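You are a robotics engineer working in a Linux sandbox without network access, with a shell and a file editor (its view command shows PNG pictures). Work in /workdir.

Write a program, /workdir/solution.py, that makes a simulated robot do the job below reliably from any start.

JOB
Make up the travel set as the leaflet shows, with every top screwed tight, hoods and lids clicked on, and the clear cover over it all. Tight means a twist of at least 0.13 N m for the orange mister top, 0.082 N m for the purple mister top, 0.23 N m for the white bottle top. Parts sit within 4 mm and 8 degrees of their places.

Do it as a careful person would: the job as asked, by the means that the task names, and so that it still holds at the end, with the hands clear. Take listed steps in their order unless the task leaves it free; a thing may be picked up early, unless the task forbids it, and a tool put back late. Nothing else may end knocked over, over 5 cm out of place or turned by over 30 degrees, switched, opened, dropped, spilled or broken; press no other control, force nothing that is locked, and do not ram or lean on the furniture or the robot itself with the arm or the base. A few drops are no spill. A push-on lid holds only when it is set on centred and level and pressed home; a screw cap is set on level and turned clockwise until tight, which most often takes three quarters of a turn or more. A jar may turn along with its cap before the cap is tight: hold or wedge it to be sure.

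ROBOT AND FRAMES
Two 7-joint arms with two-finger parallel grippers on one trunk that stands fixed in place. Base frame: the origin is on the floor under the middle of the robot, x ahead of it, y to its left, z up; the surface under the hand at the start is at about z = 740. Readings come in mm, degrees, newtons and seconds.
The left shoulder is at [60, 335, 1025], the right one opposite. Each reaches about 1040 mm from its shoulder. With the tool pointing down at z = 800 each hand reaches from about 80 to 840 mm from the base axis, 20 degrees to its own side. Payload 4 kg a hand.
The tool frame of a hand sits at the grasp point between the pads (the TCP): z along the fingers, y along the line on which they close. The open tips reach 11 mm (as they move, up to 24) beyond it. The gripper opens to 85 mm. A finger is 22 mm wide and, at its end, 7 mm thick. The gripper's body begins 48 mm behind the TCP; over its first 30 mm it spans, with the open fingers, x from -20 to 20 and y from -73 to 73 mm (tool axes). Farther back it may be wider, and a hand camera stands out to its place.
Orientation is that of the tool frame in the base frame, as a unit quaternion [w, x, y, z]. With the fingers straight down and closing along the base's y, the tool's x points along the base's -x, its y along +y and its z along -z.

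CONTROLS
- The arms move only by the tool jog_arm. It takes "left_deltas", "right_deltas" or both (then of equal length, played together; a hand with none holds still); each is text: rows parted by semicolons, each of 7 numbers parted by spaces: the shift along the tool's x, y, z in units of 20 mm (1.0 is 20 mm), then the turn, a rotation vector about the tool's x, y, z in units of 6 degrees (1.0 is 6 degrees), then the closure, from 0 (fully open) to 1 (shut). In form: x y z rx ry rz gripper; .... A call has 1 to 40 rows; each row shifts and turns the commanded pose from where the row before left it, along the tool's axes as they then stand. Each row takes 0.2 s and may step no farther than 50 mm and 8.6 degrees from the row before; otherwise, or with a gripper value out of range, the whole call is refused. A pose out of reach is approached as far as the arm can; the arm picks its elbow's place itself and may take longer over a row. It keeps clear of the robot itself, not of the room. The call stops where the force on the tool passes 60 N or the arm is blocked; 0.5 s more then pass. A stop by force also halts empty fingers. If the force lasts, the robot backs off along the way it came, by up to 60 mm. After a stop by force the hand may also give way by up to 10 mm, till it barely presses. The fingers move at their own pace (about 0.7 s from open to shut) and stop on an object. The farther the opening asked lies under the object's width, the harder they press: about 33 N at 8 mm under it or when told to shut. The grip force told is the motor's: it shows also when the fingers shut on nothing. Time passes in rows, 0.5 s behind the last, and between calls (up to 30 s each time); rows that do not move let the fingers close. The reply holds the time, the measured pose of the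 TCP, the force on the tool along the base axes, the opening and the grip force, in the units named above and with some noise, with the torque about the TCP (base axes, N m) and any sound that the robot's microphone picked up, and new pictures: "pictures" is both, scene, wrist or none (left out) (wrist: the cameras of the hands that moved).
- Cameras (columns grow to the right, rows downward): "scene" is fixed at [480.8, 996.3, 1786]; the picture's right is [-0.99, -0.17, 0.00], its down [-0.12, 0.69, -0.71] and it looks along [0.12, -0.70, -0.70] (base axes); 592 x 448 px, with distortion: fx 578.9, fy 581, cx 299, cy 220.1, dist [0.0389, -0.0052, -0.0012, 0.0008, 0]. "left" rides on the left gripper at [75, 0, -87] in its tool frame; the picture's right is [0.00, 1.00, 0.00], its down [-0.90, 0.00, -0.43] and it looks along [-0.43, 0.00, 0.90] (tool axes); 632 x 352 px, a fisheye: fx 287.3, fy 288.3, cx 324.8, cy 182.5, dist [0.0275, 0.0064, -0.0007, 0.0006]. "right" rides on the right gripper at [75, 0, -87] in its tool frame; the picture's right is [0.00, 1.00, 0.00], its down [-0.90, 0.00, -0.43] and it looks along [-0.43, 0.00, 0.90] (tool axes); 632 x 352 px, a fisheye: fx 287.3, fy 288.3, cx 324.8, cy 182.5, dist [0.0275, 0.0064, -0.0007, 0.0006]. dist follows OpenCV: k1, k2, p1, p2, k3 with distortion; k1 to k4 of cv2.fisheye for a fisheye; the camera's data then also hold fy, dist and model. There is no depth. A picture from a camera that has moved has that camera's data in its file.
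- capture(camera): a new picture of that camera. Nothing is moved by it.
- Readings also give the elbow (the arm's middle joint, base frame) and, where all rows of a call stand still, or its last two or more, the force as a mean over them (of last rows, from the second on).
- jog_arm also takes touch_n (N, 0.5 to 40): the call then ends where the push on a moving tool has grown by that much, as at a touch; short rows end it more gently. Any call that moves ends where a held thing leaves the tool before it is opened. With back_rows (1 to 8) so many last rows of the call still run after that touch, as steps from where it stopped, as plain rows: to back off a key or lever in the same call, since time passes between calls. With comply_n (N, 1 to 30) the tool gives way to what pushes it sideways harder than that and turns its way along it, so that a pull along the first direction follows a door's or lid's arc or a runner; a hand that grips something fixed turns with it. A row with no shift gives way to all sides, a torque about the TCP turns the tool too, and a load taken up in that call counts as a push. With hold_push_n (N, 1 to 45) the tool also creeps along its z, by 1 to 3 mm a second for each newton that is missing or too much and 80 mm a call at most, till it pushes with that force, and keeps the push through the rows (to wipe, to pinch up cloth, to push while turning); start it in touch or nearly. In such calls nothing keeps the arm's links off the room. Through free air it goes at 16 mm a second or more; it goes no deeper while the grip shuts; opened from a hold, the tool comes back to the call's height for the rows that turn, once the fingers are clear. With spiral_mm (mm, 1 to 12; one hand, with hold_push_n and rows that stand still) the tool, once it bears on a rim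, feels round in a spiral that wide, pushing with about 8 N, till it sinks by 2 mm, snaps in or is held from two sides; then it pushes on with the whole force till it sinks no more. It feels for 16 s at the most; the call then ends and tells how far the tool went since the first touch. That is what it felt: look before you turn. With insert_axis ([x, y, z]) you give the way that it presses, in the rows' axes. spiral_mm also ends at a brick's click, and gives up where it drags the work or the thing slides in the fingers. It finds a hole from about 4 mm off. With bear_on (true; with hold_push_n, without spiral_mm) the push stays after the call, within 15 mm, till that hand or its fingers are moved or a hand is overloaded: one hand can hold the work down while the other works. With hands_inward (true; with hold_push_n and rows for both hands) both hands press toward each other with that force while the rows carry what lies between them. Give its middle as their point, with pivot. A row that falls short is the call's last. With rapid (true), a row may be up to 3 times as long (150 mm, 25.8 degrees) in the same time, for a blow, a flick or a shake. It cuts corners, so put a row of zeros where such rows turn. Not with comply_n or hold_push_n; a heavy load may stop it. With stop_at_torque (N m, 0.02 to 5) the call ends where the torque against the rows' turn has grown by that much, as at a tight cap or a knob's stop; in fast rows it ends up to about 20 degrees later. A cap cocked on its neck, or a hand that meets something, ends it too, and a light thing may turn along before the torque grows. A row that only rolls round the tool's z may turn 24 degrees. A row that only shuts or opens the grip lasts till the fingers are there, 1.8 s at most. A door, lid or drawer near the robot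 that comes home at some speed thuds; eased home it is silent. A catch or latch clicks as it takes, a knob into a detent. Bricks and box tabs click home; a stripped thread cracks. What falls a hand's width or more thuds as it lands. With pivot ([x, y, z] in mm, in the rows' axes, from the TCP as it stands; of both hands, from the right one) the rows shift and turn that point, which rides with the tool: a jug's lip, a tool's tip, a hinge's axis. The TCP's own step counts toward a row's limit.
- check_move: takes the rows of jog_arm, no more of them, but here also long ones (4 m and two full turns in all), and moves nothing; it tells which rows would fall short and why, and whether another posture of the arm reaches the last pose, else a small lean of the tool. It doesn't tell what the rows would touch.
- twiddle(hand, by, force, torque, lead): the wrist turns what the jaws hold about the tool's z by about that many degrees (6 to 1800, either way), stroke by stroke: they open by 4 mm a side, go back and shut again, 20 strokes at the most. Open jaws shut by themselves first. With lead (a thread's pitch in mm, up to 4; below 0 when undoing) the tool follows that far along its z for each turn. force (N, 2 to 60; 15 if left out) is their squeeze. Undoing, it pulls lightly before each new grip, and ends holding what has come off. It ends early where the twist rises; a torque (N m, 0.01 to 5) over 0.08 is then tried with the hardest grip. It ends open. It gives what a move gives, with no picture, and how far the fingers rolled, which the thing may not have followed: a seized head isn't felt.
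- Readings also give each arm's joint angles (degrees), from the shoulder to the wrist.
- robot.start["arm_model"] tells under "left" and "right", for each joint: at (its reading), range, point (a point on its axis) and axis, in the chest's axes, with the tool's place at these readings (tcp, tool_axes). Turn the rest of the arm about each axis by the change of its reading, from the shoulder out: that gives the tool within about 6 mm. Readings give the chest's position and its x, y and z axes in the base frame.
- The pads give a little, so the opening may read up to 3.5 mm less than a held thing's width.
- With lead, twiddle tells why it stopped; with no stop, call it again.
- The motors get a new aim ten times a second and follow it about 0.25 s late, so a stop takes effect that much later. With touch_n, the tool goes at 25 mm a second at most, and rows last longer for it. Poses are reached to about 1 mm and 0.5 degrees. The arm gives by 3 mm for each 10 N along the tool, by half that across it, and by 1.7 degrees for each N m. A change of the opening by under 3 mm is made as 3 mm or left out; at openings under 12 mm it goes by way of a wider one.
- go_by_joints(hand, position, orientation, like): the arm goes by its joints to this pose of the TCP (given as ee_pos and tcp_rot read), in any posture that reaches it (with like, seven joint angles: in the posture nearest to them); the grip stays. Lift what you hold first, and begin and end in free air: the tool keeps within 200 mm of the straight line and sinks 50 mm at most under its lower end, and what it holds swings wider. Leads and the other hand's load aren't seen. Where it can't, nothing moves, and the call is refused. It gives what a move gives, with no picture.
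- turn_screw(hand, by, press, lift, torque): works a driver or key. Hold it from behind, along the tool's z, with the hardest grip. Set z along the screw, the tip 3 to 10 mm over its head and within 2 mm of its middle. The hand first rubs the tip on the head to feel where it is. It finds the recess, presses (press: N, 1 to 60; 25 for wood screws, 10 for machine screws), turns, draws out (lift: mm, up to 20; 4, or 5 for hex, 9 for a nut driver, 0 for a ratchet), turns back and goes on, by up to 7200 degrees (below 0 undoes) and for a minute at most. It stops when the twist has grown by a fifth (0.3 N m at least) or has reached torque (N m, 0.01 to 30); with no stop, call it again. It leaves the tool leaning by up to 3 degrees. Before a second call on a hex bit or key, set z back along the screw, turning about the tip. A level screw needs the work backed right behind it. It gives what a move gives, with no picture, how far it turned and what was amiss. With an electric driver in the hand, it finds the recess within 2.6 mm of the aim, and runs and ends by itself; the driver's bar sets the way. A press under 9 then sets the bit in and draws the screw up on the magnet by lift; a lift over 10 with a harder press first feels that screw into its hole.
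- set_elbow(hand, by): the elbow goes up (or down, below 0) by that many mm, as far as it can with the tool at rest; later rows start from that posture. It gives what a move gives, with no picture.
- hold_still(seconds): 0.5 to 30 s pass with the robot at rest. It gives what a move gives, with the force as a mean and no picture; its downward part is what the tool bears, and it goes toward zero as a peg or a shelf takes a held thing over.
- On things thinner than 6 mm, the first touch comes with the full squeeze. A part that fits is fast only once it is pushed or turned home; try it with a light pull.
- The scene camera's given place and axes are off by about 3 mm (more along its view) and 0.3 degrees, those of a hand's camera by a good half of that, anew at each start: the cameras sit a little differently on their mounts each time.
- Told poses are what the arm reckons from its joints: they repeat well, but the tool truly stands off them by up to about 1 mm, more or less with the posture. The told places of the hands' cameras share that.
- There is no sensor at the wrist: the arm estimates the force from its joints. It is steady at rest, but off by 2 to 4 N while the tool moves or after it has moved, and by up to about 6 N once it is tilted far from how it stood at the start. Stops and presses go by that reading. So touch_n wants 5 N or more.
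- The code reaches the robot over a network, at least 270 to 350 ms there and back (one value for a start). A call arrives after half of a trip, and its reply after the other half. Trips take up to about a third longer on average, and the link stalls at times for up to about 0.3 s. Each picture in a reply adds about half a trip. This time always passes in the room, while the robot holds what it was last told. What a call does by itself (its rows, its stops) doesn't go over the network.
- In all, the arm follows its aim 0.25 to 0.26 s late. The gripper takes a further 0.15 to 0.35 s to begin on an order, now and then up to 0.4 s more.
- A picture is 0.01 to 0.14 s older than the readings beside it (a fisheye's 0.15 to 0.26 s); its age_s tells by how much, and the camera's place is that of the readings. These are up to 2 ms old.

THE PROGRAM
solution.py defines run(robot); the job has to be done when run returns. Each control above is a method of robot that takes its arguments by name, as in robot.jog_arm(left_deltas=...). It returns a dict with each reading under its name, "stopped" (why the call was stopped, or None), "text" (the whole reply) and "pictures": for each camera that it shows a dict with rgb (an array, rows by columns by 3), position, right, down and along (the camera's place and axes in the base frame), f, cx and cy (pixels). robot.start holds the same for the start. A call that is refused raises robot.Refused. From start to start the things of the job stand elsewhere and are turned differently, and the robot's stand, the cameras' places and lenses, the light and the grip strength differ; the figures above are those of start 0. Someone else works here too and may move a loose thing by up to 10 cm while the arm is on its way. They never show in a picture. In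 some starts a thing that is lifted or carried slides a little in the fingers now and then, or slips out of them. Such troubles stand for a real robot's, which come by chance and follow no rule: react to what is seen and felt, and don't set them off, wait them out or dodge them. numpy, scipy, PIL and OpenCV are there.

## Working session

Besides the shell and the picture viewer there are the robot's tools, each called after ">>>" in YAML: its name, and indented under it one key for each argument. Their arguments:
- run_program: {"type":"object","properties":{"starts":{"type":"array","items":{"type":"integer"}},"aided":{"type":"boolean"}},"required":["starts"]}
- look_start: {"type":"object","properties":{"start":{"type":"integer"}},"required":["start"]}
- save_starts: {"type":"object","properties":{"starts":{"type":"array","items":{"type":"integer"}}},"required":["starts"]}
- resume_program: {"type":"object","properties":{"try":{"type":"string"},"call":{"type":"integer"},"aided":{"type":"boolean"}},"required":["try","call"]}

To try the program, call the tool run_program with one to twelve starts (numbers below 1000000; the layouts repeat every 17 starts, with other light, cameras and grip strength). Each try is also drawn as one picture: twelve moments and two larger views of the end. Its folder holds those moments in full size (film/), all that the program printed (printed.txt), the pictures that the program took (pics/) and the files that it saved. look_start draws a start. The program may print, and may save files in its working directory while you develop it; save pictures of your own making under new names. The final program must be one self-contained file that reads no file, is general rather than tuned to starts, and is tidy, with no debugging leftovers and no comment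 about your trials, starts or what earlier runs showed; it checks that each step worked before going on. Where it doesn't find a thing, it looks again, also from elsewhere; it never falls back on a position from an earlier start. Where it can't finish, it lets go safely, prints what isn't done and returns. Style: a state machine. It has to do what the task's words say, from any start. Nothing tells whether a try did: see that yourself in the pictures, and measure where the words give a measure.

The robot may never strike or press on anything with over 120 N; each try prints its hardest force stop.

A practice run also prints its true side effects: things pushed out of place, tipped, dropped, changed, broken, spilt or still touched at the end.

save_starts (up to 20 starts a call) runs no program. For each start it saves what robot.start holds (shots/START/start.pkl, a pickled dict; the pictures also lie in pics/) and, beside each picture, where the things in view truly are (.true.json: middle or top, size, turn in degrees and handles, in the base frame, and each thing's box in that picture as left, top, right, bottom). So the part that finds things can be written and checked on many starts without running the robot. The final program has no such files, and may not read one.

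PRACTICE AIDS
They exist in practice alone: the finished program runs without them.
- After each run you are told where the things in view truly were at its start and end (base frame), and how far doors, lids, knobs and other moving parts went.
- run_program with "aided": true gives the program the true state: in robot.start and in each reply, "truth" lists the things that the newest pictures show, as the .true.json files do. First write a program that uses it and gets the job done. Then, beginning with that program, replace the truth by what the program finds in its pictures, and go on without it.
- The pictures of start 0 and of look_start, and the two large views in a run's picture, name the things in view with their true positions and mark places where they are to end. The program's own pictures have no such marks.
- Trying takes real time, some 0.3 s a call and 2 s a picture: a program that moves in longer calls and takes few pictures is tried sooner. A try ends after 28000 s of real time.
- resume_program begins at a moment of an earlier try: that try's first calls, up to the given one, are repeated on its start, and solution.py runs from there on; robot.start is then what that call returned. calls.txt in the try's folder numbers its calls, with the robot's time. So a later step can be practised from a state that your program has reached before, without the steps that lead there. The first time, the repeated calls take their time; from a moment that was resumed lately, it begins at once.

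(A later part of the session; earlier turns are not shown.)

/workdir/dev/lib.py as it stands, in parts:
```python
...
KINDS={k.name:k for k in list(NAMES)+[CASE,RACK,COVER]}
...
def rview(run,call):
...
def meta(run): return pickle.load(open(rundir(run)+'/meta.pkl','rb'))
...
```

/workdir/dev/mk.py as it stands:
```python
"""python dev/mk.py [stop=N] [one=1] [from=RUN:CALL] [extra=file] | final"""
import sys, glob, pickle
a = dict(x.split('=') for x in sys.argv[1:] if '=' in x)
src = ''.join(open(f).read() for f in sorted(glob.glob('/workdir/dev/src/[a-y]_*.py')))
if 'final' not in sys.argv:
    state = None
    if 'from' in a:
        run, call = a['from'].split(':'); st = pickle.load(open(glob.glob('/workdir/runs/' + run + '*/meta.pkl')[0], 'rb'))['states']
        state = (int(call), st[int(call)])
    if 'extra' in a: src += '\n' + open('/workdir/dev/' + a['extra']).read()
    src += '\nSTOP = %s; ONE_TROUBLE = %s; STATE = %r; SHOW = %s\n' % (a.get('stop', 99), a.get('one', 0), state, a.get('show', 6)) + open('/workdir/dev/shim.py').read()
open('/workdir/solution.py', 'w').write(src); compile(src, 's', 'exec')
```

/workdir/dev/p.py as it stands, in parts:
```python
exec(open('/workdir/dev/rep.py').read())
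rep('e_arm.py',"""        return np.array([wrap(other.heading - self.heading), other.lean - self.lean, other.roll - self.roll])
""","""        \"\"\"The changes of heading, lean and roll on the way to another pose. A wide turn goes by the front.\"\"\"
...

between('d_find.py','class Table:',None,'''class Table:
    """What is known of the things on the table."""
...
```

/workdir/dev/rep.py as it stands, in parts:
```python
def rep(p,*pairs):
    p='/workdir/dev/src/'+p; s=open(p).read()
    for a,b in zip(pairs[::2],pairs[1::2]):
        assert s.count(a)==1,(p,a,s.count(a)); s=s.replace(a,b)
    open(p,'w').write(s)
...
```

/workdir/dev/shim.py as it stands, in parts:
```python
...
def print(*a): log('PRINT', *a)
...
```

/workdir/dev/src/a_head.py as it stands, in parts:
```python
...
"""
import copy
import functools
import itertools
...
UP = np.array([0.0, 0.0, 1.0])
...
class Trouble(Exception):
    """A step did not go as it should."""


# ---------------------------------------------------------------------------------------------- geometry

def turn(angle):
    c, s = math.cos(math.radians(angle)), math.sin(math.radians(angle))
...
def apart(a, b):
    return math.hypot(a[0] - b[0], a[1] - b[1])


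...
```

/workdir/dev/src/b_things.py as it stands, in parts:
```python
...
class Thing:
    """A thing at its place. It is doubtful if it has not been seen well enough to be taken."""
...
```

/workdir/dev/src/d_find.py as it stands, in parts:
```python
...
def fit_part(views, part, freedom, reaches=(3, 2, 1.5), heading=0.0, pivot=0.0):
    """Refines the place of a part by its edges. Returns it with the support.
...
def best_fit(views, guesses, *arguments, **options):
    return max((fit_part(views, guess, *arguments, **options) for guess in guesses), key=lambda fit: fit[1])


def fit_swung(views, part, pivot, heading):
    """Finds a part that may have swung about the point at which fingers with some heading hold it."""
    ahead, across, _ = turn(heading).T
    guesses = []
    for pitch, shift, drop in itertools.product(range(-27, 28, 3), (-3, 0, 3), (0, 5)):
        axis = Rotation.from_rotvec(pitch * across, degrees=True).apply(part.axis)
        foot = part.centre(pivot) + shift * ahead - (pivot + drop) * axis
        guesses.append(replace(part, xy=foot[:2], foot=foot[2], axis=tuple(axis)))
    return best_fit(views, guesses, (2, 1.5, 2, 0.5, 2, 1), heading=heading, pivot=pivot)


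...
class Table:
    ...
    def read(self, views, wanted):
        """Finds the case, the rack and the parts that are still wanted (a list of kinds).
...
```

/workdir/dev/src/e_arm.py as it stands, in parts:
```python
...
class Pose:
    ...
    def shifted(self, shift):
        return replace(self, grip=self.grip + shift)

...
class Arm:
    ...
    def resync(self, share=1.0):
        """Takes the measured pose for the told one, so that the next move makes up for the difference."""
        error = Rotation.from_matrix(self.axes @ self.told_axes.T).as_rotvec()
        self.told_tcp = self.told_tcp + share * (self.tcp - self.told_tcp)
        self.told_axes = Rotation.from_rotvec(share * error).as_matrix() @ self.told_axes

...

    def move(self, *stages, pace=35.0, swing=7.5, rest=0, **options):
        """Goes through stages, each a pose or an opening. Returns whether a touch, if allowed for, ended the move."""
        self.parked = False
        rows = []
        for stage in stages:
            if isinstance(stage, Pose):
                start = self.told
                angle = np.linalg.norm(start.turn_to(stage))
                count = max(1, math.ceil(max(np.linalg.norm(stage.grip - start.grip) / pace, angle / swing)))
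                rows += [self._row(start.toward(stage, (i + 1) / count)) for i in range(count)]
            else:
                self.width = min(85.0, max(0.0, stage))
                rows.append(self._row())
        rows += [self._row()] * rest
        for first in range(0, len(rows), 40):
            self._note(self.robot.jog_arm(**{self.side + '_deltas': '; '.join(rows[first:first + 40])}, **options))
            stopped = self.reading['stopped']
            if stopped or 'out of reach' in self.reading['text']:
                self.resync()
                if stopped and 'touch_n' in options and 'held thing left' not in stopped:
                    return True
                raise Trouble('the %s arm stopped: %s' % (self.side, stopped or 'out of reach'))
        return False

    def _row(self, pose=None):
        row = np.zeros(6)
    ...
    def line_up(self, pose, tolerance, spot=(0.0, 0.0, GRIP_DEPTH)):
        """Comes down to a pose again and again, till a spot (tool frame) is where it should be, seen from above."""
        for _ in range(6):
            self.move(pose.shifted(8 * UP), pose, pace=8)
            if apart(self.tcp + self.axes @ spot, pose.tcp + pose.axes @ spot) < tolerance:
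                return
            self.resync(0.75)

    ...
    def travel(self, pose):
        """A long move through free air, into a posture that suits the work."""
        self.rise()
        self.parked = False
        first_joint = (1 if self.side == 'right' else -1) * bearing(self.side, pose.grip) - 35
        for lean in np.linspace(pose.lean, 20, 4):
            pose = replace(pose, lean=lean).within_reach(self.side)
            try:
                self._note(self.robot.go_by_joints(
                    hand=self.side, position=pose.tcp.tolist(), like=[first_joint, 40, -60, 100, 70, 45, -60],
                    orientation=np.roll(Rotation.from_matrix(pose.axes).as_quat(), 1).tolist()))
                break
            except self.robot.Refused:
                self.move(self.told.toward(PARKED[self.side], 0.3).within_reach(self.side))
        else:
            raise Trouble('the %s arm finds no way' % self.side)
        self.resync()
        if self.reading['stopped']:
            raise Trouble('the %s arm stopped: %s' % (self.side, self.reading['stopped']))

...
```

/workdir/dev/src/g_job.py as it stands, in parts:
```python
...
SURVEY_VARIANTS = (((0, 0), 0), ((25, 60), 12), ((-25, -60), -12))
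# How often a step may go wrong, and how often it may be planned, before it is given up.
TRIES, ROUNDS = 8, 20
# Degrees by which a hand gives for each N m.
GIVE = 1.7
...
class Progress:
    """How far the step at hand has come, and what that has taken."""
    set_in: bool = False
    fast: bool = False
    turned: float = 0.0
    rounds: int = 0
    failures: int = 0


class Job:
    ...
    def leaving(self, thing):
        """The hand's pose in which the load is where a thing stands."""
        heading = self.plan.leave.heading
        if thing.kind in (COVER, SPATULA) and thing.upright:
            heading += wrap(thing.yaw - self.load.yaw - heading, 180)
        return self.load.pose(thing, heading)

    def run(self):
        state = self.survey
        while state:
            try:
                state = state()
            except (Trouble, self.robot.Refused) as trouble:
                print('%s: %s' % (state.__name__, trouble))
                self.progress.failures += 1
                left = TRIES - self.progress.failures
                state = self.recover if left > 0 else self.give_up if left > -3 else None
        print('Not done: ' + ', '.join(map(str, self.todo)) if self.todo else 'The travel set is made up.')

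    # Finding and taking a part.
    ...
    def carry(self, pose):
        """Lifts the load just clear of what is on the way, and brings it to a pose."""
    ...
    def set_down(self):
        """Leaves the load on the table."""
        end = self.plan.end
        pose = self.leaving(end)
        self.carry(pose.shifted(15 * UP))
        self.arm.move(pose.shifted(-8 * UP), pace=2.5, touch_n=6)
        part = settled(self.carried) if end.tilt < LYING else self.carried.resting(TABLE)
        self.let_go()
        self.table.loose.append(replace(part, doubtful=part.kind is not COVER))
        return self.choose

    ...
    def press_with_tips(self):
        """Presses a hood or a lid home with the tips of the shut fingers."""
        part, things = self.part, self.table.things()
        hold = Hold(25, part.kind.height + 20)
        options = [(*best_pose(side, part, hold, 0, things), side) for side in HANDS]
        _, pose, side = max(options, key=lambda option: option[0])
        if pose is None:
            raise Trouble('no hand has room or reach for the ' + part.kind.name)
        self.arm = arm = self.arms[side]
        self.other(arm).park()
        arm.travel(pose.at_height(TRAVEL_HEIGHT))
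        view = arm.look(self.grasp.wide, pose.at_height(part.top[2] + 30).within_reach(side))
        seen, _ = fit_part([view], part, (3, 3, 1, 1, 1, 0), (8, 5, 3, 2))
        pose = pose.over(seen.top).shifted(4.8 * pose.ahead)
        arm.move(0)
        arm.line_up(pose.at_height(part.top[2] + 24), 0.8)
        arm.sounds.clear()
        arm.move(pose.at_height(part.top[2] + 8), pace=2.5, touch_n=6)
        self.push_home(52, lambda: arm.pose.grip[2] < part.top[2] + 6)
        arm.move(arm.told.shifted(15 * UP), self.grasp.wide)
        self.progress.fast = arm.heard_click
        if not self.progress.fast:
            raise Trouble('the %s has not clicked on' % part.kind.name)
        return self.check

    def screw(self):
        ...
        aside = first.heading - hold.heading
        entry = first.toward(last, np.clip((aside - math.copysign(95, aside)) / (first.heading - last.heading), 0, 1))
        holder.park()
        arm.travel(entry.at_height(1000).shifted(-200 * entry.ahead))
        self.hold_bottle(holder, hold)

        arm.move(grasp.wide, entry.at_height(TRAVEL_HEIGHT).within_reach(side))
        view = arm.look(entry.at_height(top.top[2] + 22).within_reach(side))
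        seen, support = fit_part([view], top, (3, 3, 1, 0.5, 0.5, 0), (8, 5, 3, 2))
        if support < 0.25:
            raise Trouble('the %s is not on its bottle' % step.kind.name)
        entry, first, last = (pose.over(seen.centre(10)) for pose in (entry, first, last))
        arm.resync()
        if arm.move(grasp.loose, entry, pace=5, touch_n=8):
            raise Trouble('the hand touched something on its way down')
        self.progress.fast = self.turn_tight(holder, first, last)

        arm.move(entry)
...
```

```bash
cd /workdir/runs; grep -H '!!.*has been moved' */log.txt | cut -c1-130; for s in 036_start1 036_start2 042_start24 042_start25; do echo $s; grep -B9 -m1 '!!.*has been moved' $s/log.txt | grep 'plan\|truth\|==' | cut -c1-220; done; cat 036_start1/printed.txt | head -20; tail -c 1500 036_start1/solution.py | head -5; grep -n "experiment" 036_start1/solution.py
```

```text
036_start1/log.txt: 102 !! TROUBLE approach something has been moved
036_start2/log.txt:  71 !! TROUBLE approach something has been moved
036_start2/log.txt: 106 !! TROUBLE approach something has been moved
036_start2/log.txt: 542 !! TROUBLE approach something has been moved
036_start3/log.txt:  92 !! TROUBLE approach something has been moved
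036_start4/log.txt:  99 !! TROUBLE approach something has been moved
042_start19/log.txt: 457 !! TROUBLE approach something has been moved
042_start24/log.txt:  38 !! TROUBLE approach something has been moved
042_start25/log.txt: 784 !! TROUBLE approach something has been moved
036_start1
  99 == choose pink bottle at well 5
  99     plan right pink bott(536.0,-50.0,740.0 y0.0 ax0.0,0.0) take 31 leave 37 lean 37 None
  99 == approach pink bottle at well 5
 102     truth travel case [715, 46] y-96 t0 [740, 770]; mister bottle [758, 161] y-58 t0 [748, 838]; mister bottle [752, 102] y-33 t0 [748, 838]; green squeeze [746, 42] y-69 t0 [748, 834]; yellow squeez [738, -17] y-84
036_start2
  68 == choose yellow bottle at well 4
  68     plan right yellow bo(556.0,-122.0,740.0 y0.0 ax0.0,0.0) take 23 leave 16 lean 37 None
  68 == approach yellow bottle at well 4
  71     truth travel case [731, 35] y-83 t0 [740, 770]; mister bottle [746, 157] y-59 t0 [748, 838]; mister bottle [754, 99] y-61 t0 [748, 838]; green squeeze [762, 39] y-94 t0 [748, 834]; yellow squeez [557, -123] y-97
042_start24
  35 == choose mister bottle at well 2
  35     plan left mister bo(626.0,-222.0,740.0 y0.0 ax0.0,0.0) take [ 626. -222.  800.] h-44.5 l37.0 r0.0 leave [777.6 108.9 808. ] h-1.5 l37.0 r0.0 Hold(lean=37, height=60, short=0.0) 
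  35 == approach mister bottle at well 2
  38     truth travel case [737, 54] y-99 t0 [740, 770]; mister bottle [785, 168] y-80 t0 [748, 838]; mister bottle [626, -222] y-108 t0 [740, 830]
042_start25
 780 == choose orange hood at well 1
 780     plan right orange ho(678.0,-304.0,740.0 y0.0 ax0.0,0.0) take [ 678. -304.  759.] h2.9 l37.0 r0.0 leave [707.  156.5 862. ] h37.2 l37.0 r0.0 Hold(lean=37, height=19, short=0.0) 
 780 == approach orange hood at well 1
 784     truth travel case [674, 37] y-91 t0 [740, 770]; mister bottle [624, -167] y-101 t90 [732, 780]; green squeeze [691, -158] y-13 t80 [733, 795]; orange mister [676, -304] y-69 t0 [740, 764]; purple mister [655, -3
left | 14 | cpu 38 |  102 !! TROUBLE approach something has been moved |  207 !! TROUBLE aim the right arm stopped: stopped in row 4 (right hand): the held thing left the tool; the commanded pose is now  |  240 !! TROUBLE insert the purple mister top touched something on its way down |  245 !! TROUBLE insert the purple mister top touched something on its way down |  251 !! TROUBLE insert the purple mister top touched something on its way down |  256 !! TROUBLE insert the purple mister top touched something on its way down
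  log('==', name, self.todo and self.step)
        try: r = f(self)
        except (Trouble, self.robot.Refused) as e:
            log('!! TROUBLE', name, e)
            if ONE_TROUBLE and name not in ('approach', 'choose'): raise Halt()
```

```bash
cd /workdir; cat > /tmp/e.py <<'E'
exec(open('/workdir/dev/rep.py').read())
rep('a_head.py','''    """A step did not go as it should."""
''','''    """A step did not go as it should."""


class Knock(Trouble):
    """A hand or its load has run into something."""
''')
rep('e_arm.py','''def move(self, *stages, pace=35.0,''','''def move(self, *stages, pace=25.0,''',
'''            stopped = self.reading['stopped']
            if stopped or 'out of reach' in self.reading['text']:
                self.resync()
                if stopped and 'touch_n' in options and 'held thing left' not in stopped:
                    return True
                raise Trouble('the %s arm stopped: %s' % (self.side, stopped or 'out of reach'))
        return False
''','''            stopped = self.reading['stopped']
            if stopped or 'out of reach' in self.reading['text']:
                self.resync()
                touched = stopped and 'held thing left' not in stopped
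                if touched and 'touch_n' in options:
                    return True
                raise (Knock if touched else Trouble)('the %s arm stopped: %s' % (self.side, stopped or 'out of reach'))
        return False
''',
'''            self.move(pose.shifted(8 * UP), pose, pace=8)
''','''            self.move(pose.shifted(8 * UP), pose, pace=8)
            if np.linalg.norm(self.read('wrist_force')) > 15:
                raise Knock('the %s hand presses on something' % self.side)
''',
'''            raise Trouble('the %s arm stopped: %s' % (self.side, self.reading['stopped']))''',
'''            raise Knock('the %s arm stopped: %s' % (self.side, self.reading['stopped']))''')
rep('d_find.py','''def fit_swung(''','''def fit_near(view, part):
    """Finds a standing part that may be some mm from where it is expected."""
    guesses = [replace(part, xy=part.xy + shift) for shift in itertools.product((0, -4, 4), repeat=2)]
    return best_fit([view], guesses, (3, 3, 1, 0.5, 0.5, 0), (6, 4, 3, 2))


def fit_swung(''')
rep('g_job.py','''        seen, _ = fit_part([view], part, (3, 3, 1, 1, 1, 0), (8, 5, 3, 2))
''','''        seen, _ = fit_near(view, part)
''','''        seen, support = fit_part([view], top, (3, 3, 1, 0.5, 0.5, 0), (8, 5, 3, 2))
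''','''        seen, support = fit_near(view, top)
''',
'''    failures: int = 0
''','''    failures: int = 0
    knocks: int = 0
''',
'''                self.progress.failures += 1
                left = TRIES - self.progress.failures
                state = self.recover if left > 0 else self.give_up if left > -3 else None
''','''                self.progress.failures += 1
                self.progress.knocks += isinstance(trouble, Knock)
                left = min(TRIES - self.progress.failures, KNOCKS - self.progress.knocks)
                state = self.recover if left > 0 else self.give_up if left > -3 else None
''',
'''# How often a step may go wrong, and how often it may be planned, before it is given up.
TRIES, ROUNDS = 8, 20
''','''# How often a step may go wrong, end in a knock, or be planned, before it is given up.
TRIES, KNOCKS, ROUNDS = 8, 4, 20
''',
'''        end = self.plan.end
        pose = self.leaving(end)
        self.carry(pose.shifted(15 * UP))
        self.arm.move(pose.shifted(-8 * UP), pace=2.5, touch_n=6)
''','''        end = self.plan.end
        pose = self.leaving(end)
        with contextlib.suppress(Knock):
            self.carry(pose.shifted(15 * UP))
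            self.arm.move(pose.shifted(-8 * UP), pace=2.5, touch_n=6)
''','''"""Leaves the load on the table."""''','''"""Leaves the load on the table, or on whatever it meets on the way there."""''')
rep('a_head.py','import copy\n','import contextlib\nimport copy\n')
E
python /tmp/e.py; cat > /tmp/a.py <<'E'
exec(open('/workdir/dev/lib.py').read())
n=0
for d in sorted(glob.glob('/workdir/runs/04[12]_start*')):
    R=d.split('/')[-1]+'/'; m=meta(R)
    for call,name,xy,foot,yaw,axis,freedom,a,k,res,s in m['fits']:
        if tuple(freedom) in ((3,3,1,0.5,0.5,0),(3,3,1,1,1,0)):
            v=rview(R,call); p=Thing(KINDS[name],xy,foot,yaw,axis); r,s2=fit_near(v,p); n+=1
            if apart(r.xy,res[0])>0.6 or s2<0.45: print(R,call,name,'prior off %.1f'%apart(r.xy,xy),'diff %.1f'%apart(r.xy,res[0]),'s %.2f -> %.2f'%(s,s2))
print(n)
E
python /tmp/a.py
```

```text
041_start10/ 209 orange mister top prior off 2.3 diff 1.0 s 0.54 -> 0.72
041_start10/ 269 purple mister top prior off 2.5 diff 1.9 s 0.47 -> 0.75
041_start14/ 357 purple mister top prior off 3.2 diff 1.2 s 0.53 -> 0.60
042_start15/ 1443 pot lid prior off 0.5 diff 0.6 s 0.56 -> 0.68
042_start19/ 286 orange mister top prior off 5.6 diff 4.5 s 0.37 -> 0.72
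042_start19/ 382 purple mister top prior off 5.9 diff 2.7 s 0.35 -> 0.69
042_start19/ 810 white bottle top prior off 7.6 diff 7.5 s 0.18 -> 0.71
042_start25/ 751 orange mister top prior off 1.7 diff 1.0 s 0.46 -> 0.69
130
```

```bash
cd /workdir; python dev/mk.py show=8
```

```text
(no output)
```

>>> run_program:
  starts: [26,27,28,29,30,31,32,33,34,35,36,37]
  aided: true

```text
start 26: the program ran to its end; ended at 1815 s after 688 calls; force stops 0; side effects: none; picture: runs/043_start26/film.png
truly, at the start (base frame, mm): travel case middle [668.0, 26.0, 755.0], turned -91.0 degrees; mister bottle middle [646.0, -170.0, 785.0], turned -99.0 degrees; mister bottle middle [616.0, -245.0, 785.0], turned -86.0 degrees; green squeeze bottle middle [558.0, 48.0, 783.0], turned -82.0 degrees; yellow squeeze bottle middle [532.0, -99.0, 783.0], turned -85.0 degrees; pink squeeze bottle middle [559.0, -31.0, 783.0], turned -91.0 degrees; cream pot middle [550.0, 185.0, 755.0], turned -72.0 degrees; cream pot middle [539.0, 109.0, 755.0], turned -99.0 degrees; travel funnel middle [565.0, 286.0, 767.0], turned -87.0 degrees; dropper middle [764.0, -387.0, 788.0], turned -80.0 degrees; cream spatula middle [756.0, -337.0, 785.0], turned -80.0 degrees; case cover middle [777.0, 405.0, 806.0], turned 8.0 degrees; orange mister top middle [745.0, -273.0, 803.0], turned -80.0 degrees; orange mister hood middle [661.0, -281.0, 752.0], turned -84.0 degrees; purple mister top middle [735.0, -219.0, 803.0], turned -80.0 degrees; purple mister hood middle [645.0, -357.0, 752.0], turned -89.0 degrees
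truly, at the end (base frame, mm): travel case middle [670.0, 25.0, 755.0], turned -91.0 degrees; mister bottle middle [704.0, 145.0, 793.0], turned -75.0 degrees; mister bottle middle [702.0, 85.0, 793.0], turned -62.0 degrees; green squeeze bottle middle [701.0, 24.0, 791.0], turned -58.0 degrees; yellow squeeze bottle middle [700.0, -35.0, 791.0], turned -87.0 degrees; pink squeeze bottle middle [698.0, -96.0, 791.0], turned -118.0 degrees; cream pot middle [642.0, 137.0, 773.0], turned -74.0 degrees; cream pot middle [640.0, 72.0, 773.0], turned -103.0 degrees; travel funnel middle [639.0, 4.0, 785.0], turned -108.0 degrees; dropper middle [638.0, -54.0, 790.0], turned -50.0 degrees; cream spatula middle [636.0, -99.0, 787.0], turned -92.0 degrees; case cover middle [671.0, 25.0, 827.0], turned -91.0 degrees; orange mister top middle [704.0, 145.0, 809.0], turned -138.0 degrees; orange mister hood middle [704.0, 145.0, 854.0], turned -108.0 degrees; purple mister top middle [702.0, 85.0, 809.0], turned -146.0 degrees; purple mister hood middle [702.0, 85.0, 854.0], turned -53.0 degrees
left | 0 | cpu 61 |  510 !! TROUBLE aim the left arm stopped: stopped in row 1 (left hand): the held thing left the tool; the comm |  598 !! TROUBLE insert the funnel does not go in |  598 !! put_aside funnel at well 8 deliver

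start 27: the program ran to its end; ended at 791 s after 246 calls; force stops 0; side effects: none; picture: runs/043_start27/film.png
truly, at the start (base frame, mm): travel case middle [708.0, 54.0, 755.0], turned -77.0 degrees; mister bottle middle [626.0, -175.0, 785.0], turned -73.0 degrees; mister bottle middle [632.0, -254.0, 785.0], turned -110.0 degrees; green squeeze bottle middle [530.0, 40.0, 783.0], turned -91.0 degrees; yellow squeeze bottle middle [537.0, -133.0, 783.0], turned -80.0 degrees; pink squeeze bottle middle [562.0, -36.0, 783.0], turned -100.0 degrees; cream pot middle [538.0, 190.0, 755.0], turned -87.0 degrees; cream pot middle [560.0, 112.0, 755.0], turned -85.0 degrees; travel funnel middle [583.0, 296.0, 767.0], turned -92.0 degrees; dropper middle [832.0, -332.0, 788.0], turned -59.0 degrees; cream spatula middle [806.0, -289.0, 785.0], turned -59.0 degrees; case cover middle [701.0, 440.0, 806.0], turned 2.0 degrees; orange mister top middle [773.0, -234.0, 803.0], turned -59.0 degrees; orange mister hood middle [607.0, -306.0, 752.0], turned -115.0 degrees; purple mister top middle [745.0, -186.0, 803.0], turned -59.0 degrees; purple mister hood middle [609.0, -348.0, 752.0], turned -91.0 degrees
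truly, at the end (base frame, mm): travel case middle [709.0, 54.0, 755.0], turned -77.0 degrees; mister bottle middle [713.0, 178.0, 793.0], turned -44.0 degrees; mister bottle middle [726.0, 120.0, 793.0], turned -84.0 degrees; green squeeze bottle middle [740.0, 61.0, 791.0], turned -99.0 degrees; yellow squeeze bottle middle [117.0, -133.0, 63.0], turned 114.0 degrees; pink squeeze bottle middle [562.0, -36.0, 783.0], turned -100.0 degrees; cream pot middle [538.0, 190.0, 755.0], turned -87.0 degrees; cream pot middle [560.0, 112.0, 755.0], turned -85.0 degrees; travel funnel middle [583.0, 296.0, 767.0], turned -92.0 degrees; dropper middle [832.0, -332.0, 788.0], turned -59.0 degrees; cream spatula middle [806.0, -289.0, 785.0], turned -59.0 degrees; case cover middle [701.0, 440.0, 806.0], turned 2.0 degrees; orange mister top middle [773.0, -234.0, 803.0], turned -59.0 degrees; orange mister hood middle [607.0, -306.0, 752.0], turned -115.0 degrees; purple mister top middle [745.0, -186.0, 803.0], turned -59.0 degrees; purple mister hood middle [609.0, -348.0, 752.0], turned -91.0 degrees
left | 17 | cpu 144 |   90 !! TROUBLE aim the right arm stopped: stopped in row 5 (right hand): the held thing left the tool; the co |  112 !! TROUBLE inspect no yellow bottle is where one seemed to be |  133 !! TROUBLE inspect no yellow bottle is where one seemed to be |  155 !! TROUBLE inspect no yellow bottle is where one seemed to be |  177 !! TROUBLE inspect no yellow bottle is where one seemed to be |  199 !! TROUBLE inspect no yellow bottle is where one seemed to be |  221 !! TROUBLE inspect no yellow bottle is where one seemed to be |  243 !! TROUBLE inspect no yellow bottle is where one seemed to be

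start 28: the program ran to its end; ended at 1765 s after 709 calls; force stops 0; side effects: none; picture: runs/043_start28/film.png
truly, at the start (base frame, mm): travel case middle [730.0, 60.0, 755.0], turned -92.0 degrees; mister bottle middle [676.0, -160.0, 785.0], turned -80.0 degrees; mister bottle middle [684.0, -258.0, 785.0], turned -89.0 degrees; green squeeze bottle middle [612.0, 65.0, 783.0], turned -89.0 degrees; yellow squeeze bottle middle [566.0, -129.0, 783.0], turned -84.0 degrees; pink squeeze bottle middle [610.0, -36.0, 783.0], turned -120.0 degrees; cream pot middle [556.0, 213.0, 755.0], turned -97.0 degrees; cream pot middle [576.0, 137.0, 755.0], turned -104.0 degrees; travel funnel middle [550.0, 279.0, 767.0], turned -83.0 degrees; dropper middle [743.0, -348.0, 788.0], turned -95.0 degrees; cream spatula middle [747.0, -298.0, 785.0], turned -95.0 degrees; case cover middle [741.0, 446.0, 806.0], turned -6.0 degrees; orange mister top middle [753.0, -233.0, 803.0], turned -95.0 degrees; orange mister hood middle [555.0, -205.0, 752.0], turned -110.0 degrees; purple mister top middle [757.0, -179.0, 803.0], turned -95.0 degrees; purple mister hood middle [683.0, -395.0, 752.0], turned -54.0 degrees
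truly, at the end (base frame, mm): travel case middle [736.0, 62.0, 755.0], turned -92.0 degrees; mister bottle middle [771.0, 181.0, 793.0], turned -66.0 degrees; mister bottle middle [770.0, 121.0, 793.0], turned -62.0 degrees; green squeeze bottle middle [767.0, 60.0, 791.0], turned -88.0 degrees; yellow squeeze bottle middle [765.0, 1.0, 791.0], turned -62.0 degrees; pink squeeze bottle middle [764.0, -59.0, 791.0], turned -117.0 degrees; cream pot middle [706.0, 109.0, 773.0], turned -103.0 degrees; cream pot middle [708.0, 174.0, 773.0], turned -98.0 degrees; travel funnel middle [705.0, 41.0, 785.0], turned -99.0 degrees; dropper middle [704.0, -17.0, 790.0], turned -68.0 degrees; cream spatula middle [701.0, -62.0, 787.0], turned -92.0 degrees; case cover middle [737.0, 61.0, 827.0], turned -92.0 degrees; orange mister top middle [771.0, 181.0, 809.0], turned -168.0 degrees; orange mister hood middle [771.0, 181.0, 854.0], turned -73.0 degrees; purple mister top middle [770.0, 121.0, 809.0], turned -162.0 degrees; purple mister hood middle [770.0, 121.0, 854.0], turned -12.0 degrees
left | 0 | cpu 45

start 29: the program ran to its end; ended at 1838 s after 696 calls; force stops 0; side effects: none; picture: runs/043_start29/film.png
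truly, at the start (base frame, mm): travel case middle [722.0, 63.0, 755.0], turned -92.0 degrees; mister bottle middle [741.0, -138.0, 785.0], turned -103.0 degrees; mister bottle middle [606.0, -211.0, 785.0], turned -88.0 degrees; green squeeze bottle middle [612.0, 36.0, 783.0], turned -84.0 degrees; yellow squeeze bottle middle [542.0, -94.0, 783.0], turned -107.0 degrees; pink squeeze bottle middle [601.0, -49.0, 783.0], turned -102.0 degrees; cream pot middle [560.0, 211.0, 755.0], turned -102.0 degrees; cream pot middle [600.0, 125.0, 755.0], turned -58.0 degrees; travel funnel middle [531.0, 299.0, 767.0], turned -89.0 degrees; dropper middle [740.0, -383.0, 788.0], turned -106.0 degrees; cream spatula middle [754.0, -335.0, 785.0], turned -106.0 degrees; case cover middle [668.0, 426.0, 806.0], turned -6.0 degrees; orange mister top middle [773.0, -273.0, 803.0], turned -106.0 degrees; orange mister hood middle [678.0, -291.0, 752.0], turned -77.0 degrees; purple mister top middle [788.0, -220.0, 803.0], turned -106.0 degrees; purple mister hood middle [653.0, -337.0, 752.0], turned -117.0 degrees
truly, at the end (base frame, mm): travel case middle [726.0, 63.0, 755.0], turned -92.0 degrees; mister bottle middle [762.0, 181.0, 793.0], turned -82.0 degrees; mister bottle middle [760.0, 122.0, 793.0], turned -35.0 degrees; green squeeze bottle middle [757.0, 62.0, 791.0], turned -89.0 degrees; yellow squeeze bottle middle [756.0, 2.0, 791.0], turned -87.0 degrees; pink squeeze bottle middle [753.0, -58.0, 791.0], turned -89.0 degrees; cream pot middle [697.0, 110.0, 773.0], turned -91.0 degrees; cream pot middle [699.0, 176.0, 773.0], turned -51.0 degrees; travel funnel middle [696.0, 42.0, 785.0], turned -135.0 degrees; dropper middle [692.0, -16.0, 790.0],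 turned -75.0 degrees; cream spatula middle [691.0, -61.0, 787.0], turned -92.0 degrees; case cover middle [727.0, 62.0, 827.0], turned -92.0 degrees; orange mister top middle [762.0, 181.0, 809.0], turned -165.0 degrees; orange mister hood middle [762.0, 181.0, 854.0], turned -41.0 degrees; purple mister top middle [760.0, 122.0, 809.0], turned -170.0 degrees; purple mister hood middle [760.0, 122.0, 854.0], turned -83.0 degrees
left | 0 | cpu 56 |  250 !! TROUBLE approach the orange hood is not where it was seen

start 30: the program ran to its end; ended at 1918 s after 753 calls; force stops 0; side effects: none; picture: runs/043_start30/film.png
truly, at the start (base frame, mm): travel case middle [710.0, 42.0, 755.0], turned -75.0 degrees; mister bottle middle [641.0, -174.0, 785.0], turned -86.0 degrees; mister bottle middle [643.0, -241.0, 785.0], turned -93.0 degrees; green squeeze bottle middle [561.0, 42.0, 783.0], turned -89.0 degrees; yellow squeeze bottle middle [543.0, -118.0, 783.0], turned -118.0 degrees; pink squeeze bottle middle [563.0, -44.0, 783.0], turned -80.0 degrees; cream pot middle [544.0, 194.0, 755.0], turned -95.0 degrees; cream pot middle [528.0, 113.0, 755.0], turned -87.0 degrees; travel funnel middle [535.0, 274.0, 767.0], turned -75.0 degrees; dropper middle [772.0, -375.0, 788.0], turned -69.0 degrees; cream spatula middle [754.0, -328.0, 785.0], turned -69.0 degrees; case cover middle [742.0, 387.0, 806.0], turned 1.0 degrees; orange mister top middle [731.0, -267.0, 803.0], turned -69.0 degrees; orange mister hood middle [626.0, -296.0, 752.0], turned -97.0 degrees; purple mister top middle [712.0, -216.0, 803.0], turned -69.0 degrees; purple mister hood middle [562.0, -390.0, 752.0], turned -84.0 degrees
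truly, at the end (base frame, mm): travel case middle [714.0, 42.0, 755.0], turned -75.0 degrees; mister bottle middle [713.0, 166.0, 793.0], turned -93.0 degrees; mister bottle middle [728.0, 109.0, 793.0], turned -103.0 degrees; green squeeze bottle middle [743.0, 50.0, 791.0], turned -106.0 degrees; yellow squeeze bottle middle [758.0, -8.0, 791.0], turned -94.0 degrees; pink squeeze bottle middle [773.0, -67.0, 791.0], turned -111.0 degrees; cream pot middle [655.0, 143.0, 773.0], turned -95.0 degrees; cream pot middle [673.0, 78.0, 773.0], turned -90.0 degrees; travel funnel middle [690.0, 14.0, 785.0], turned -111.0 degrees; dropper middle [701.0, -42.0, 791.0], turned -41.0 degrees; cream spatula middle [715.0, -86.0, 787.0], turned -76.0 degrees; case cover middle [714.0, 43.0, 827.0], turned -75.0 degrees; orange mister top middle [713.0, 166.0, 809.0], turned -177.0 degrees; purple mister top middle [728.0, 109.0, 809.0], turned -170.0 degrees; purple mister hood middle [728.0, 109.0, 854.0], turned -76.0 degrees; white bottle top middle [743.0, 50.0, 832.0], turned -125.0 degrees
left | 0 | cpu 52 |  591 !! TROUBLE approach the pot lid is not where it was seen

start 31: the program ran to its end; ended at 1766 s after 666 calls; force stops 0; side effects: none; picture: runs/043_start31/film.png
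truly, at the start (base frame, mm): travel case middle [681.0, 53.0, 755.0], turned -89.0 degrees; mister bottle middle [649.0, -171.0, 785.0], turned -71.0 degrees; mister bottle middle [723.0, -252.0, 785.0], turned -100.0 degrees; green squeeze bottle middle [565.0, 64.0, 783.0], turned -92.0 degrees; yellow squeeze bottle middle [522.0, -127.0, 783.0], turned -94.0 degrees; pink squeeze bottle middle [563.0, -8.0, 783.0], turned -78.0 degrees; cream pot middle [565.0, 208.0, 755.0], turned -96.0 degrees; cream pot middle [543.0, 127.0, 755.0], turned -95.0 degrees; travel funnel middle [549.0, 277.0, 767.0], turned -83.0 degrees; dropper middle [813.0, -360.0, 788.0], turned -104.0 degrees; cream spatula middle [825.0, -311.0, 785.0], turned -104.0 degrees; case cover middle [673.0, 409.0, 806.0], turned -4.0 degrees; orange mister top middle [842.0, -248.0, 803.0], turned -104.0 degrees; orange mister hood middle [607.0, -297.0, 752.0], turned -89.0 degrees; purple mister top middle [855.0, -195.0, 803.0], turned -104.0 degrees; purple mister hood middle [749.0, -395.0, 752.0], turned -64.0 degrees
truly, at the end (base frame, mm): travel case middle [683.0, 54.0, 755.0], turned -88.0 degrees; mister bottle middle [710.0, 175.0, 793.0], turned -44.0 degrees; mister bottle middle [713.0, 116.0, 793.0], turned -71.0 degrees; green squeeze bottle middle [713.0, 55.0, 791.0], turned -59.0 degrees; yellow squeeze bottle middle [715.0, -5.0, 791.0], turned -145.0 degrees; pink squeeze bottle middle [718.0, -65.0, 791.0], turned -97.0 degrees; cream pot middle [649.0, 164.0, 773.0], turned -82.0 degrees; cream pot middle [651.0, 98.0, 773.0], turned -110.0 degrees; travel funnel middle [653.0, 31.0, 785.0], turned -129.0 degrees; dropper middle [655.0, -27.0, 790.0], turned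 -75.0 degrees; cream spatula middle [656.0, -72.0, 787.0], turned -89.0 degrees; case cover middle [683.0, 54.0, 827.0], turned -88.0 degrees; orange mister top middle [710.0, 175.0, 809.0], turned -162.0 degrees; orange mister hood middle [710.0, 175.0, 854.0], turned -53.0 degrees; purple mister top middle [713.0, 116.0, 809.0], turned -169.0 degrees; purple mister hood middle [713.0, 116.0, 854.0], turned -24.0 degrees
left | 0 | cpu 44

start 32: the program ran to its end; ended at 1786 s after 714 calls; force stops 0; side effects: none; picture: runs/043_start32/film.png
truly, at the start (base frame, mm): travel case middle [733.0, 25.0, 755.0], turned -91.0 degrees; mister bottle middle [621.0, -185.0, 785.0], turned -86.0 degrees; mister bottle middle [638.0, -258.0, 785.0], turned -89.0 degrees; green squeeze bottle middle [549.0, 34.0, 783.0], turned -94.0 degrees; yellow squeeze bottle middle [557.0, -132.0, 783.0], turned -55.0 degrees; pink squeeze bottle middle [620.0, 11.0, 783.0], turned -100.0 degrees; cream pot middle [598.0, 183.0, 755.0], turned -83.0 degrees; cream pot middle [610.0, 108.0, 755.0], turned -94.0 degrees; travel funnel middle [545.0, 266.0, 767.0], turned -128.0 degrees; dropper middle [712.0, -379.0, 788.0], turned -119.0 degrees; cream spatula middle [736.0, -335.0, 785.0], turned -119.0 degrees; case cover middle [713.0, 426.0, 806.0], turned 3.0 degrees; orange mister top middle [767.0, -278.0, 803.0], turned -119.0 degrees; orange mister hood middle [578.0, -293.0, 752.0], turned -89.0 degrees; purple mister top middle [794.0, -230.0, 803.0], turned -119.0 degrees; purple mister hood middle [560.0, -378.0, 752.0], turned -83.0 degrees
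truly, at the end (base frame, mm): travel case middle [736.0, 23.0, 755.0], turned -91.0 degrees; mister bottle middle [771.0, 142.0, 793.0], turned -67.0 degrees; mister bottle middle [769.0, 83.0, 793.0], turned -66.0 degrees; green squeeze bottle middle [767.0, 22.0, 791.0], turned -97.0 degrees; yellow squeeze bottle middle [766.0, -38.0, 791.0], turned -57.0 degrees; pink squeeze bottle middle [764.0, -98.0, 791.0], turned -123.0 degrees; cream pot middle [706.0, 71.0, 773.0], turned -106.0 degrees; cream pot middle [708.0, 136.0, 773.0], turned -89.0 degrees; travel funnel middle [705.0, 2.0, 785.0], turned -155.0 degrees; dropper middle [704.0, -56.0, 790.0], turned -91.0 degrees; cream spatula middle [702.0, -101.0, 787.0], turned -90.0 degrees; case cover middle [736.0, 22.0, 827.0], turned -92.0 degrees; orange mister top middle [771.0, 142.0, 809.0], turned 172.0 degrees; purple mister top middle [769.0, 83.0, 809.0], turned 174.0 degrees; purple mister hood middle [769.0, 83.0, 854.0], turned -7.0 degrees; white bottle top middle [767.0, 22.0, 832.0], turned -119.0 degrees
left | 0 | cpu 44

start 33: the program ran to its end; ended at 1915 s after 732 calls; force stops 0; side effects: none; picture: runs/043_start33/film.png
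truly, at the start (base frame, mm): travel case middle [723.0, 38.0, 755.0], turned -86.0 degrees; mister bottle middle [659.0, -161.0, 785.0], turned -85.0 degrees; mister bottle middle [654.0, -216.0, 785.0], turned -80.0 degrees; green squeeze bottle middle [551.0, 42.0, 783.0], turned -109.0 degrees; yellow squeeze bottle middle [552.0, -118.0, 783.0], turned -111.0 degrees; pink squeeze bottle middle [526.0, -30.0, 783.0], turned -77.0 degrees; cream pot middle [548.0, 188.0, 755.0], turned -74.0 degrees; cream pot middle [557.0, 112.0, 755.0], turned -111.0 degrees; travel funnel middle [548.0, 297.0, 767.0], turned -77.0 degrees; dropper middle [806.0, -379.0, 788.0], turned -62.0 degrees; cream spatula middle [783.0, -335.0, 785.0], turned -62.0 degrees; case cover middle [698.0, 420.0, 806.0], turned 1.0 degrees; orange mister top middle [752.0, -277.0, 803.0], turned -62.0 degrees; orange mister hood middle [647.0, -272.0, 752.0], turned -108.0 degrees; purple mister top middle [726.0, -229.0, 803.0], turned -62.0 degrees; purple mister hood middle [646.0, -333.0, 752.0], turned -96.0 degrees
truly, at the end (base frame, mm): travel case middle [727.0, 40.0, 755.0], turned -85.0 degrees; mister bottle middle [746.0, 161.0, 793.0], turned -90.0 degrees; mister bottle middle [752.0, 103.0, 793.0], turned -67.0 degrees; green squeeze bottle middle [758.0, 42.0, 791.0], turned -142.0 degrees; yellow squeeze bottle middle [762.0, -18.0, 791.0], turned -148.0 degrees; pink squeeze bottle middle [769.0, -76.0, 791.0], turned -111.0 degrees; cream pot middle [692.0, 83.0, 773.0], turned -87.0 degrees; cream pot middle [686.0, 149.0, 773.0], turned -103.0 degrees; travel funnel middle [698.0, 15.0, 785.0], turned -103.0 degrees; dropper middle [702.0, -43.0, 791.0],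 turned -34.0 degrees; cream spatula middle [708.0, -87.0, 787.0], turned -85.0 degrees; case cover middle [727.0, 39.0, 827.0], turned -85.0 degrees; orange mister top middle [746.0, 161.0, 809.0], turned 169.0 degrees; orange mister hood middle [746.0, 161.0, 854.0], turned -76.0 degrees; purple mister top middle [752.0, 103.0, 809.0], turned -139.0 degrees; purple mister hood middle [752.0, 103.0, 854.0], turned -64.0 degrees
left | 0 | cpu 50 |  629 !! TROUBLE insert the funnel does not go in |  629 !! put_aside funnel at well 8 deliver

start 34: the program ran to its end; ended at 922 s after 254 calls; force stops 0; side effects: none; picture: runs/043_start34/film.png
truly, at the start (base frame, mm): travel case middle [734.0, 33.0, 755.0], turned -96.0 degrees; mister bottle middle [632.0, -172.0, 785.0], turned -102.0 degrees; mister bottle middle [641.0, -237.0, 785.0], turned -86.0 degrees; green squeeze bottle middle [606.0, 38.0, 783.0], turned -95.0 degrees; yellow squeeze bottle middle [536.0, -133.0, 783.0], turned -110.0 degrees; pink squeeze bottle middle [565.0, -19.0, 783.0], turned -95.0 degrees; cream pot middle [584.0, 211.0, 755.0], turned -81.0 degrees; cream pot middle [543.0, 115.0, 755.0], turned -74.0 degrees; travel funnel middle [564.0, 290.0, 767.0], turned -107.0 degrees; dropper middle [725.0, -347.0, 788.0], turned -114.0 degrees; cream spatula middle [746.0, -302.0, 785.0], turned -114.0 degrees; case cover middle [734.0, 432.0, 806.0], turned -3.0 degrees; orange mister top middle [773.0, -243.0, 803.0], turned -114.0 degrees; orange mister hood middle [652.0, -307.0, 752.0], turned -89.0 degrees; purple mister top middle [795.0, -192.0, 803.0], turned -114.0 degrees; purple mister hood middle [581.0, -367.0, 752.0], turned -70.0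 degrees
truly, at the end (base frame, mm): travel case middle [733.0, 34.0, 755.0], turned -95.0 degrees; mister bottle middle [629.0, 168.0, 757.0], turned -86.0 degrees; mister bottle middle [775.0, 150.0, 793.0], turned -56.0 degrees; green squeeze bottle middle [606.0, 38.0, 783.0], turned -95.0 degrees; yellow squeeze bottle middle [536.0, -133.0, 783.0], turned -110.0 degrees; pink squeeze bottle middle [565.0, -19.0, 783.0], turned -95.0 degrees; cream pot middle [584.0, 211.0, 755.0], turned -81.0 degrees; cream pot middle [543.0, 115.0, 755.0], turned -74.0 degrees; travel funnel middle [564.0, 290.0, 767.0], turned -107.0 degrees; dropper middle [725.0, -347.0, 788.0], turned -114.0 degrees; cream spatula middle [746.0, -302.0, 785.0], turned -114.0 degrees; case cover middle [734.0, 432.0, 806.0], turned -3.0 degrees; orange mister top middle [773.0, -243.0, 803.0], turned -114.0 degrees; orange mister hood middle [652.0, -307.0, 752.0], turned -89.0 degrees; purple mister top middle [795.0, -192.0, 803.0], turned -114.0 degrees; purple mister hood middle [581.0, -367.0, 752.0], turned -70.0 degrees
left | 19 | cpu 205 |   22 !! TROUBLE aim the left arm stopped: stopped in row 20 (left hand): the held thing left the tool; the com |   47 !! TROUBLE approach the mister bottle is not where it was seen |   86 !! TROUBLE choose no hand has room or reach for the mister bottle |  107 !! TROUBLE choose no hand has room or reach for the mister bottle |  136 !! TROUBLE grip the fingers did not close on the mister bottle |  158 !! TROUBLE choose no hand has room or reach for the mister bottle |  179 !! TROUBLE choose no hand has room or reach for the mister bottle |  200 !! TROUBLE inspect no mister bottle is where one seemed to be

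start 35: the program ran to its end; ended at 1837 s after 675 calls; force stops 0; side effects: none; picture: runs/043_start35/film.png
truly, at the start (base frame, mm): travel case middle [713.0, 46.0, 755.0], turned -96.0 degrees; mister bottle middle [645.0, -159.0, 785.0], turned -83.0 degrees; mister bottle middle [616.0, -243.0, 785.0], turned -84.0 degrees; green squeeze bottle middle [571.0, 35.0, 783.0], turned -71.0 degrees; yellow squeeze bottle middle [578.0, -119.0, 783.0], turned -103.0 degrees; pink squeeze bottle middle [537.0, -49.0, 783.0], turned -62.0 degrees; cream pot middle [531.0, 207.0, 755.0], turned -91.0 degrees; cream pot middle [585.0, 116.0, 755.0], turned -109.0 degrees; travel funnel middle [586.0, 323.0, 767.0], turned -105.0 degrees; dropper middle [712.0, -365.0, 788.0], turned -94.0 degrees; cream spatula middle [715.0, -315.0, 785.0], turned -94.0 degrees; case cover middle [675.0, 445.0, 806.0], turned -3.0 degrees; orange mister top middle [719.0, -250.0, 803.0], turned -94.0 degrees; orange mister hood middle [783.0, -211.0, 752.0], turned -82.0 degrees; purple mister top middle [722.0, -195.0, 803.0], turned -94.0 degrees; purple mister hood middle [650.0, -367.0, 752.0], turned -116.0 degrees
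truly, at the end (base frame, mm): travel case middle [715.0, 47.0, 755.0], turned -96.0 degrees; mister bottle middle [759.0, 162.0, 793.0], turned -73.0 degrees; mister bottle middle [752.0, 103.0, 793.0], turned -34.0 degrees; green squeeze bottle middle [745.0, 43.0, 791.0], turned -69.0 degrees; yellow squeeze bottle middle [738.0, -16.0, 791.0], turned -98.0 degrees; pink squeeze bottle middle [732.0, -76.0, 791.0], turned -69.0 degrees; cream pot middle [689.0, 95.0, 773.0], turned -64.0 degrees; cream pot middle [696.0, 162.0, 773.0], turned -101.0 degrees; travel funnel middle [681.0, 29.0, 785.0], turned -161.0 degrees; dropper middle [676.0, -30.0, 790.0], turned -64.0 degrees; cream spatula middle [670.0, -74.0, 787.0], turned -96.0 degrees; case cover middle [714.0, 47.0, 827.0], turned -96.0 degrees; orange mister top middle [759.0, 162.0, 809.0], turned -171.0 degrees; orange mister hood middle [759.0, 162.0, 854.0], turned -40.0 degrees; purple mister top middle [752.0, 103.0, 809.0], turned -164.0 degrees; purple mister hood middle [752.0, 103.0, 854.0], turned -80.0 degrees
left | 0 | cpu 56

start 36: the program ran to its end; ended at 1857 s after 723 calls; force stops 0; side effects: none; picture: runs/043_start36/film.png
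truly, at the start (base frame, mm): travel case middle [730.0, 35.0, 755.0], turned -82.0 degrees; mister bottle middle [611.0, -186.0, 785.0], turned -87.0 degrees; mister bottle middle [629.0, -254.0, 785.0], turned -85.0 degrees; green squeeze bottle middle [538.0, 29.0, 783.0], turned -101.0 degrees; yellow squeeze bottle middle [557.0, -123.0, 783.0], turned -97.0 degrees; pink squeeze bottle middle [557.0, -42.0, 783.0], turned -106.0 degrees; cream pot middle [552.0, 196.0, 755.0], turned -84.0 degrees; cream pot middle [565.0, 109.0, 755.0], turned -69.0 degrees; travel funnel middle [554.0, 273.0, 767.0], turned -87.0 degrees; dropper middle [724.0, -345.0, 788.0], turned -112.0 degrees; cream spatula middle [743.0, -299.0, 785.0], turned -112.0 degrees; case cover middle [720.0, 443.0, 806.0], turned 7.0 degrees; orange mister top middle [767.0, -238.0, 803.0], turned -112.0 degrees; orange mister hood middle [569.0, -254.0, 752.0], turned -90.0 degrees; purple mister top middle [788.0, -187.0, 803.0], turned -112.0 degrees; purple mister hood middle [654.0, -327.0, 752.0], turned -114.0 degrees
truly, at the end (base frame, mm): travel case middle [734.0, 34.0, 755.0], turned -82.0 degrees; mister bottle middle [747.0, 157.0, 793.0], turned -61.0 degrees; mister bottle middle [756.0, 97.0, 793.0], turned -67.0 degrees; green squeeze bottle middle [765.0, 38.0, 791.0], turned -107.0 degrees; yellow squeeze bottle middle [773.0, -22.0, 791.0], turned -100.0 degrees; pink squeeze bottle middle [780.0, -81.0, 791.0], turned -120.0 degrees; cream pot middle [696.0, 75.0, 773.0], turned -97.0 degrees; cream pot middle [688.0, 140.0, 773.0], turned -63.0 degrees; travel funnel middle [707.0, 8.0, 785.0], turned -105.0 degrees; dropper middle [714.0, -50.0, 790.0],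 turned -88.0 degrees; cream spatula middle [721.0, -94.0, 787.0], turned -83.0 degrees; case cover middle [734.0, 35.0, 827.0], turned -82.0 degrees; orange mister top middle [747.0, 157.0, 809.0], turned -178.0 degrees; orange mister hood middle [747.0, 157.0, 854.0], turned -36.0 degrees; purple mister top middle [756.0, 97.0, 809.0], turned 172.0 degrees; purple mister hood middle [756.0, 97.0, 854.0], turned -75.0 degrees
left | 0 | cpu 45 |  624 !! press_with_tips pot lid at well 7 check

start 37: the program ran to its end; ended at 1894 s after 723 calls; force stops 0; side effects: none; picture: runs/043_start37/film.png
truly, at the start (base frame, mm): travel case middle [731.0, 25.0, 755.0], turned -87.0 degrees; mister bottle middle [708.0, -186.0, 785.0], turned -92.0 degrees; mister bottle middle [617.0, -233.0, 785.0], turned -125.0 degrees; green squeeze bottle middle [590.0, 23.0, 783.0], turned -90.0 degrees; yellow squeeze bottle middle [575.0, -128.0, 783.0], turned -101.0 degrees; pink squeeze bottle middle [558.0, -54.0, 783.0], turned -63.0 degrees; cream pot middle [565.0, 207.0, 755.0], turned -110.0 degrees; cream pot middle [586.0, 112.0, 755.0], turned -86.0 degrees; travel funnel middle [561.0, 304.0, 767.0], turned -74.0 degrees; dropper middle [773.0, -373.0, 788.0], turned -99.0 degrees; cream spatula middle [781.0, -323.0, 785.0], turned -99.0 degrees; case cover middle [687.0, 430.0, 806.0], turned 4.0 degrees; orange mister top middle [791.0, -259.0, 803.0], turned -99.0 degrees; orange mister hood middle [597.0, -318.0, 752.0], turned -115.0 degrees; purple mister top middle [800.0, -205.0, 803.0], turned -99.0 degrees; purple mister hood middle [556.0, -375.0, 752.0], turned -121.0 degrees
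truly, at the end (base frame, mm): travel case middle [732.0, 24.0, 755.0], turned -87.0 degrees; mister bottle middle [756.0, 146.0, 793.0], turned -69.0 degrees; mister bottle middle [760.0, 86.0, 793.0], turned -101.0 degrees; green squeeze bottle middle [764.0, 26.0, 791.0], turned -112.0 degrees; yellow squeeze bottle middle [767.0, -34.0, 791.0], turned -111.0 degrees; pink squeeze bottle middle [770.0, -95.0, 791.0], turned -85.0 degrees; cream pot middle [699.0, 68.0, 773.0], turned -136.0 degrees; cream pot middle [695.0, 134.0, 773.0], turned -80.0 degrees; travel funnel middle [702.0, 0.0, 785.0], turned -138.0 degrees; dropper middle [706.0, -57.0, 790.0], turned -73.0 degrees; cream spatula middle [709.0, -103.0, 787.0], turned -87.0 degrees; case cover middle [732.0, 23.0, 827.0], turned -87.0 degrees; orange mister top middle [756.0, 146.0, 809.0], turned -161.0 degrees; purple mister top middle [760.0, 86.0, 809.0], turned -165.0 degrees; purple mister hood middle [760.0, 86.0, 854.0], turned -46.0 degrees; white bottle top middle [764.0, 26.0, 832.0], turned -136.0 degrees
left | 0 | cpu 53 |  262 !! TROUBLE grip the fingers did not close on the orange hood
```

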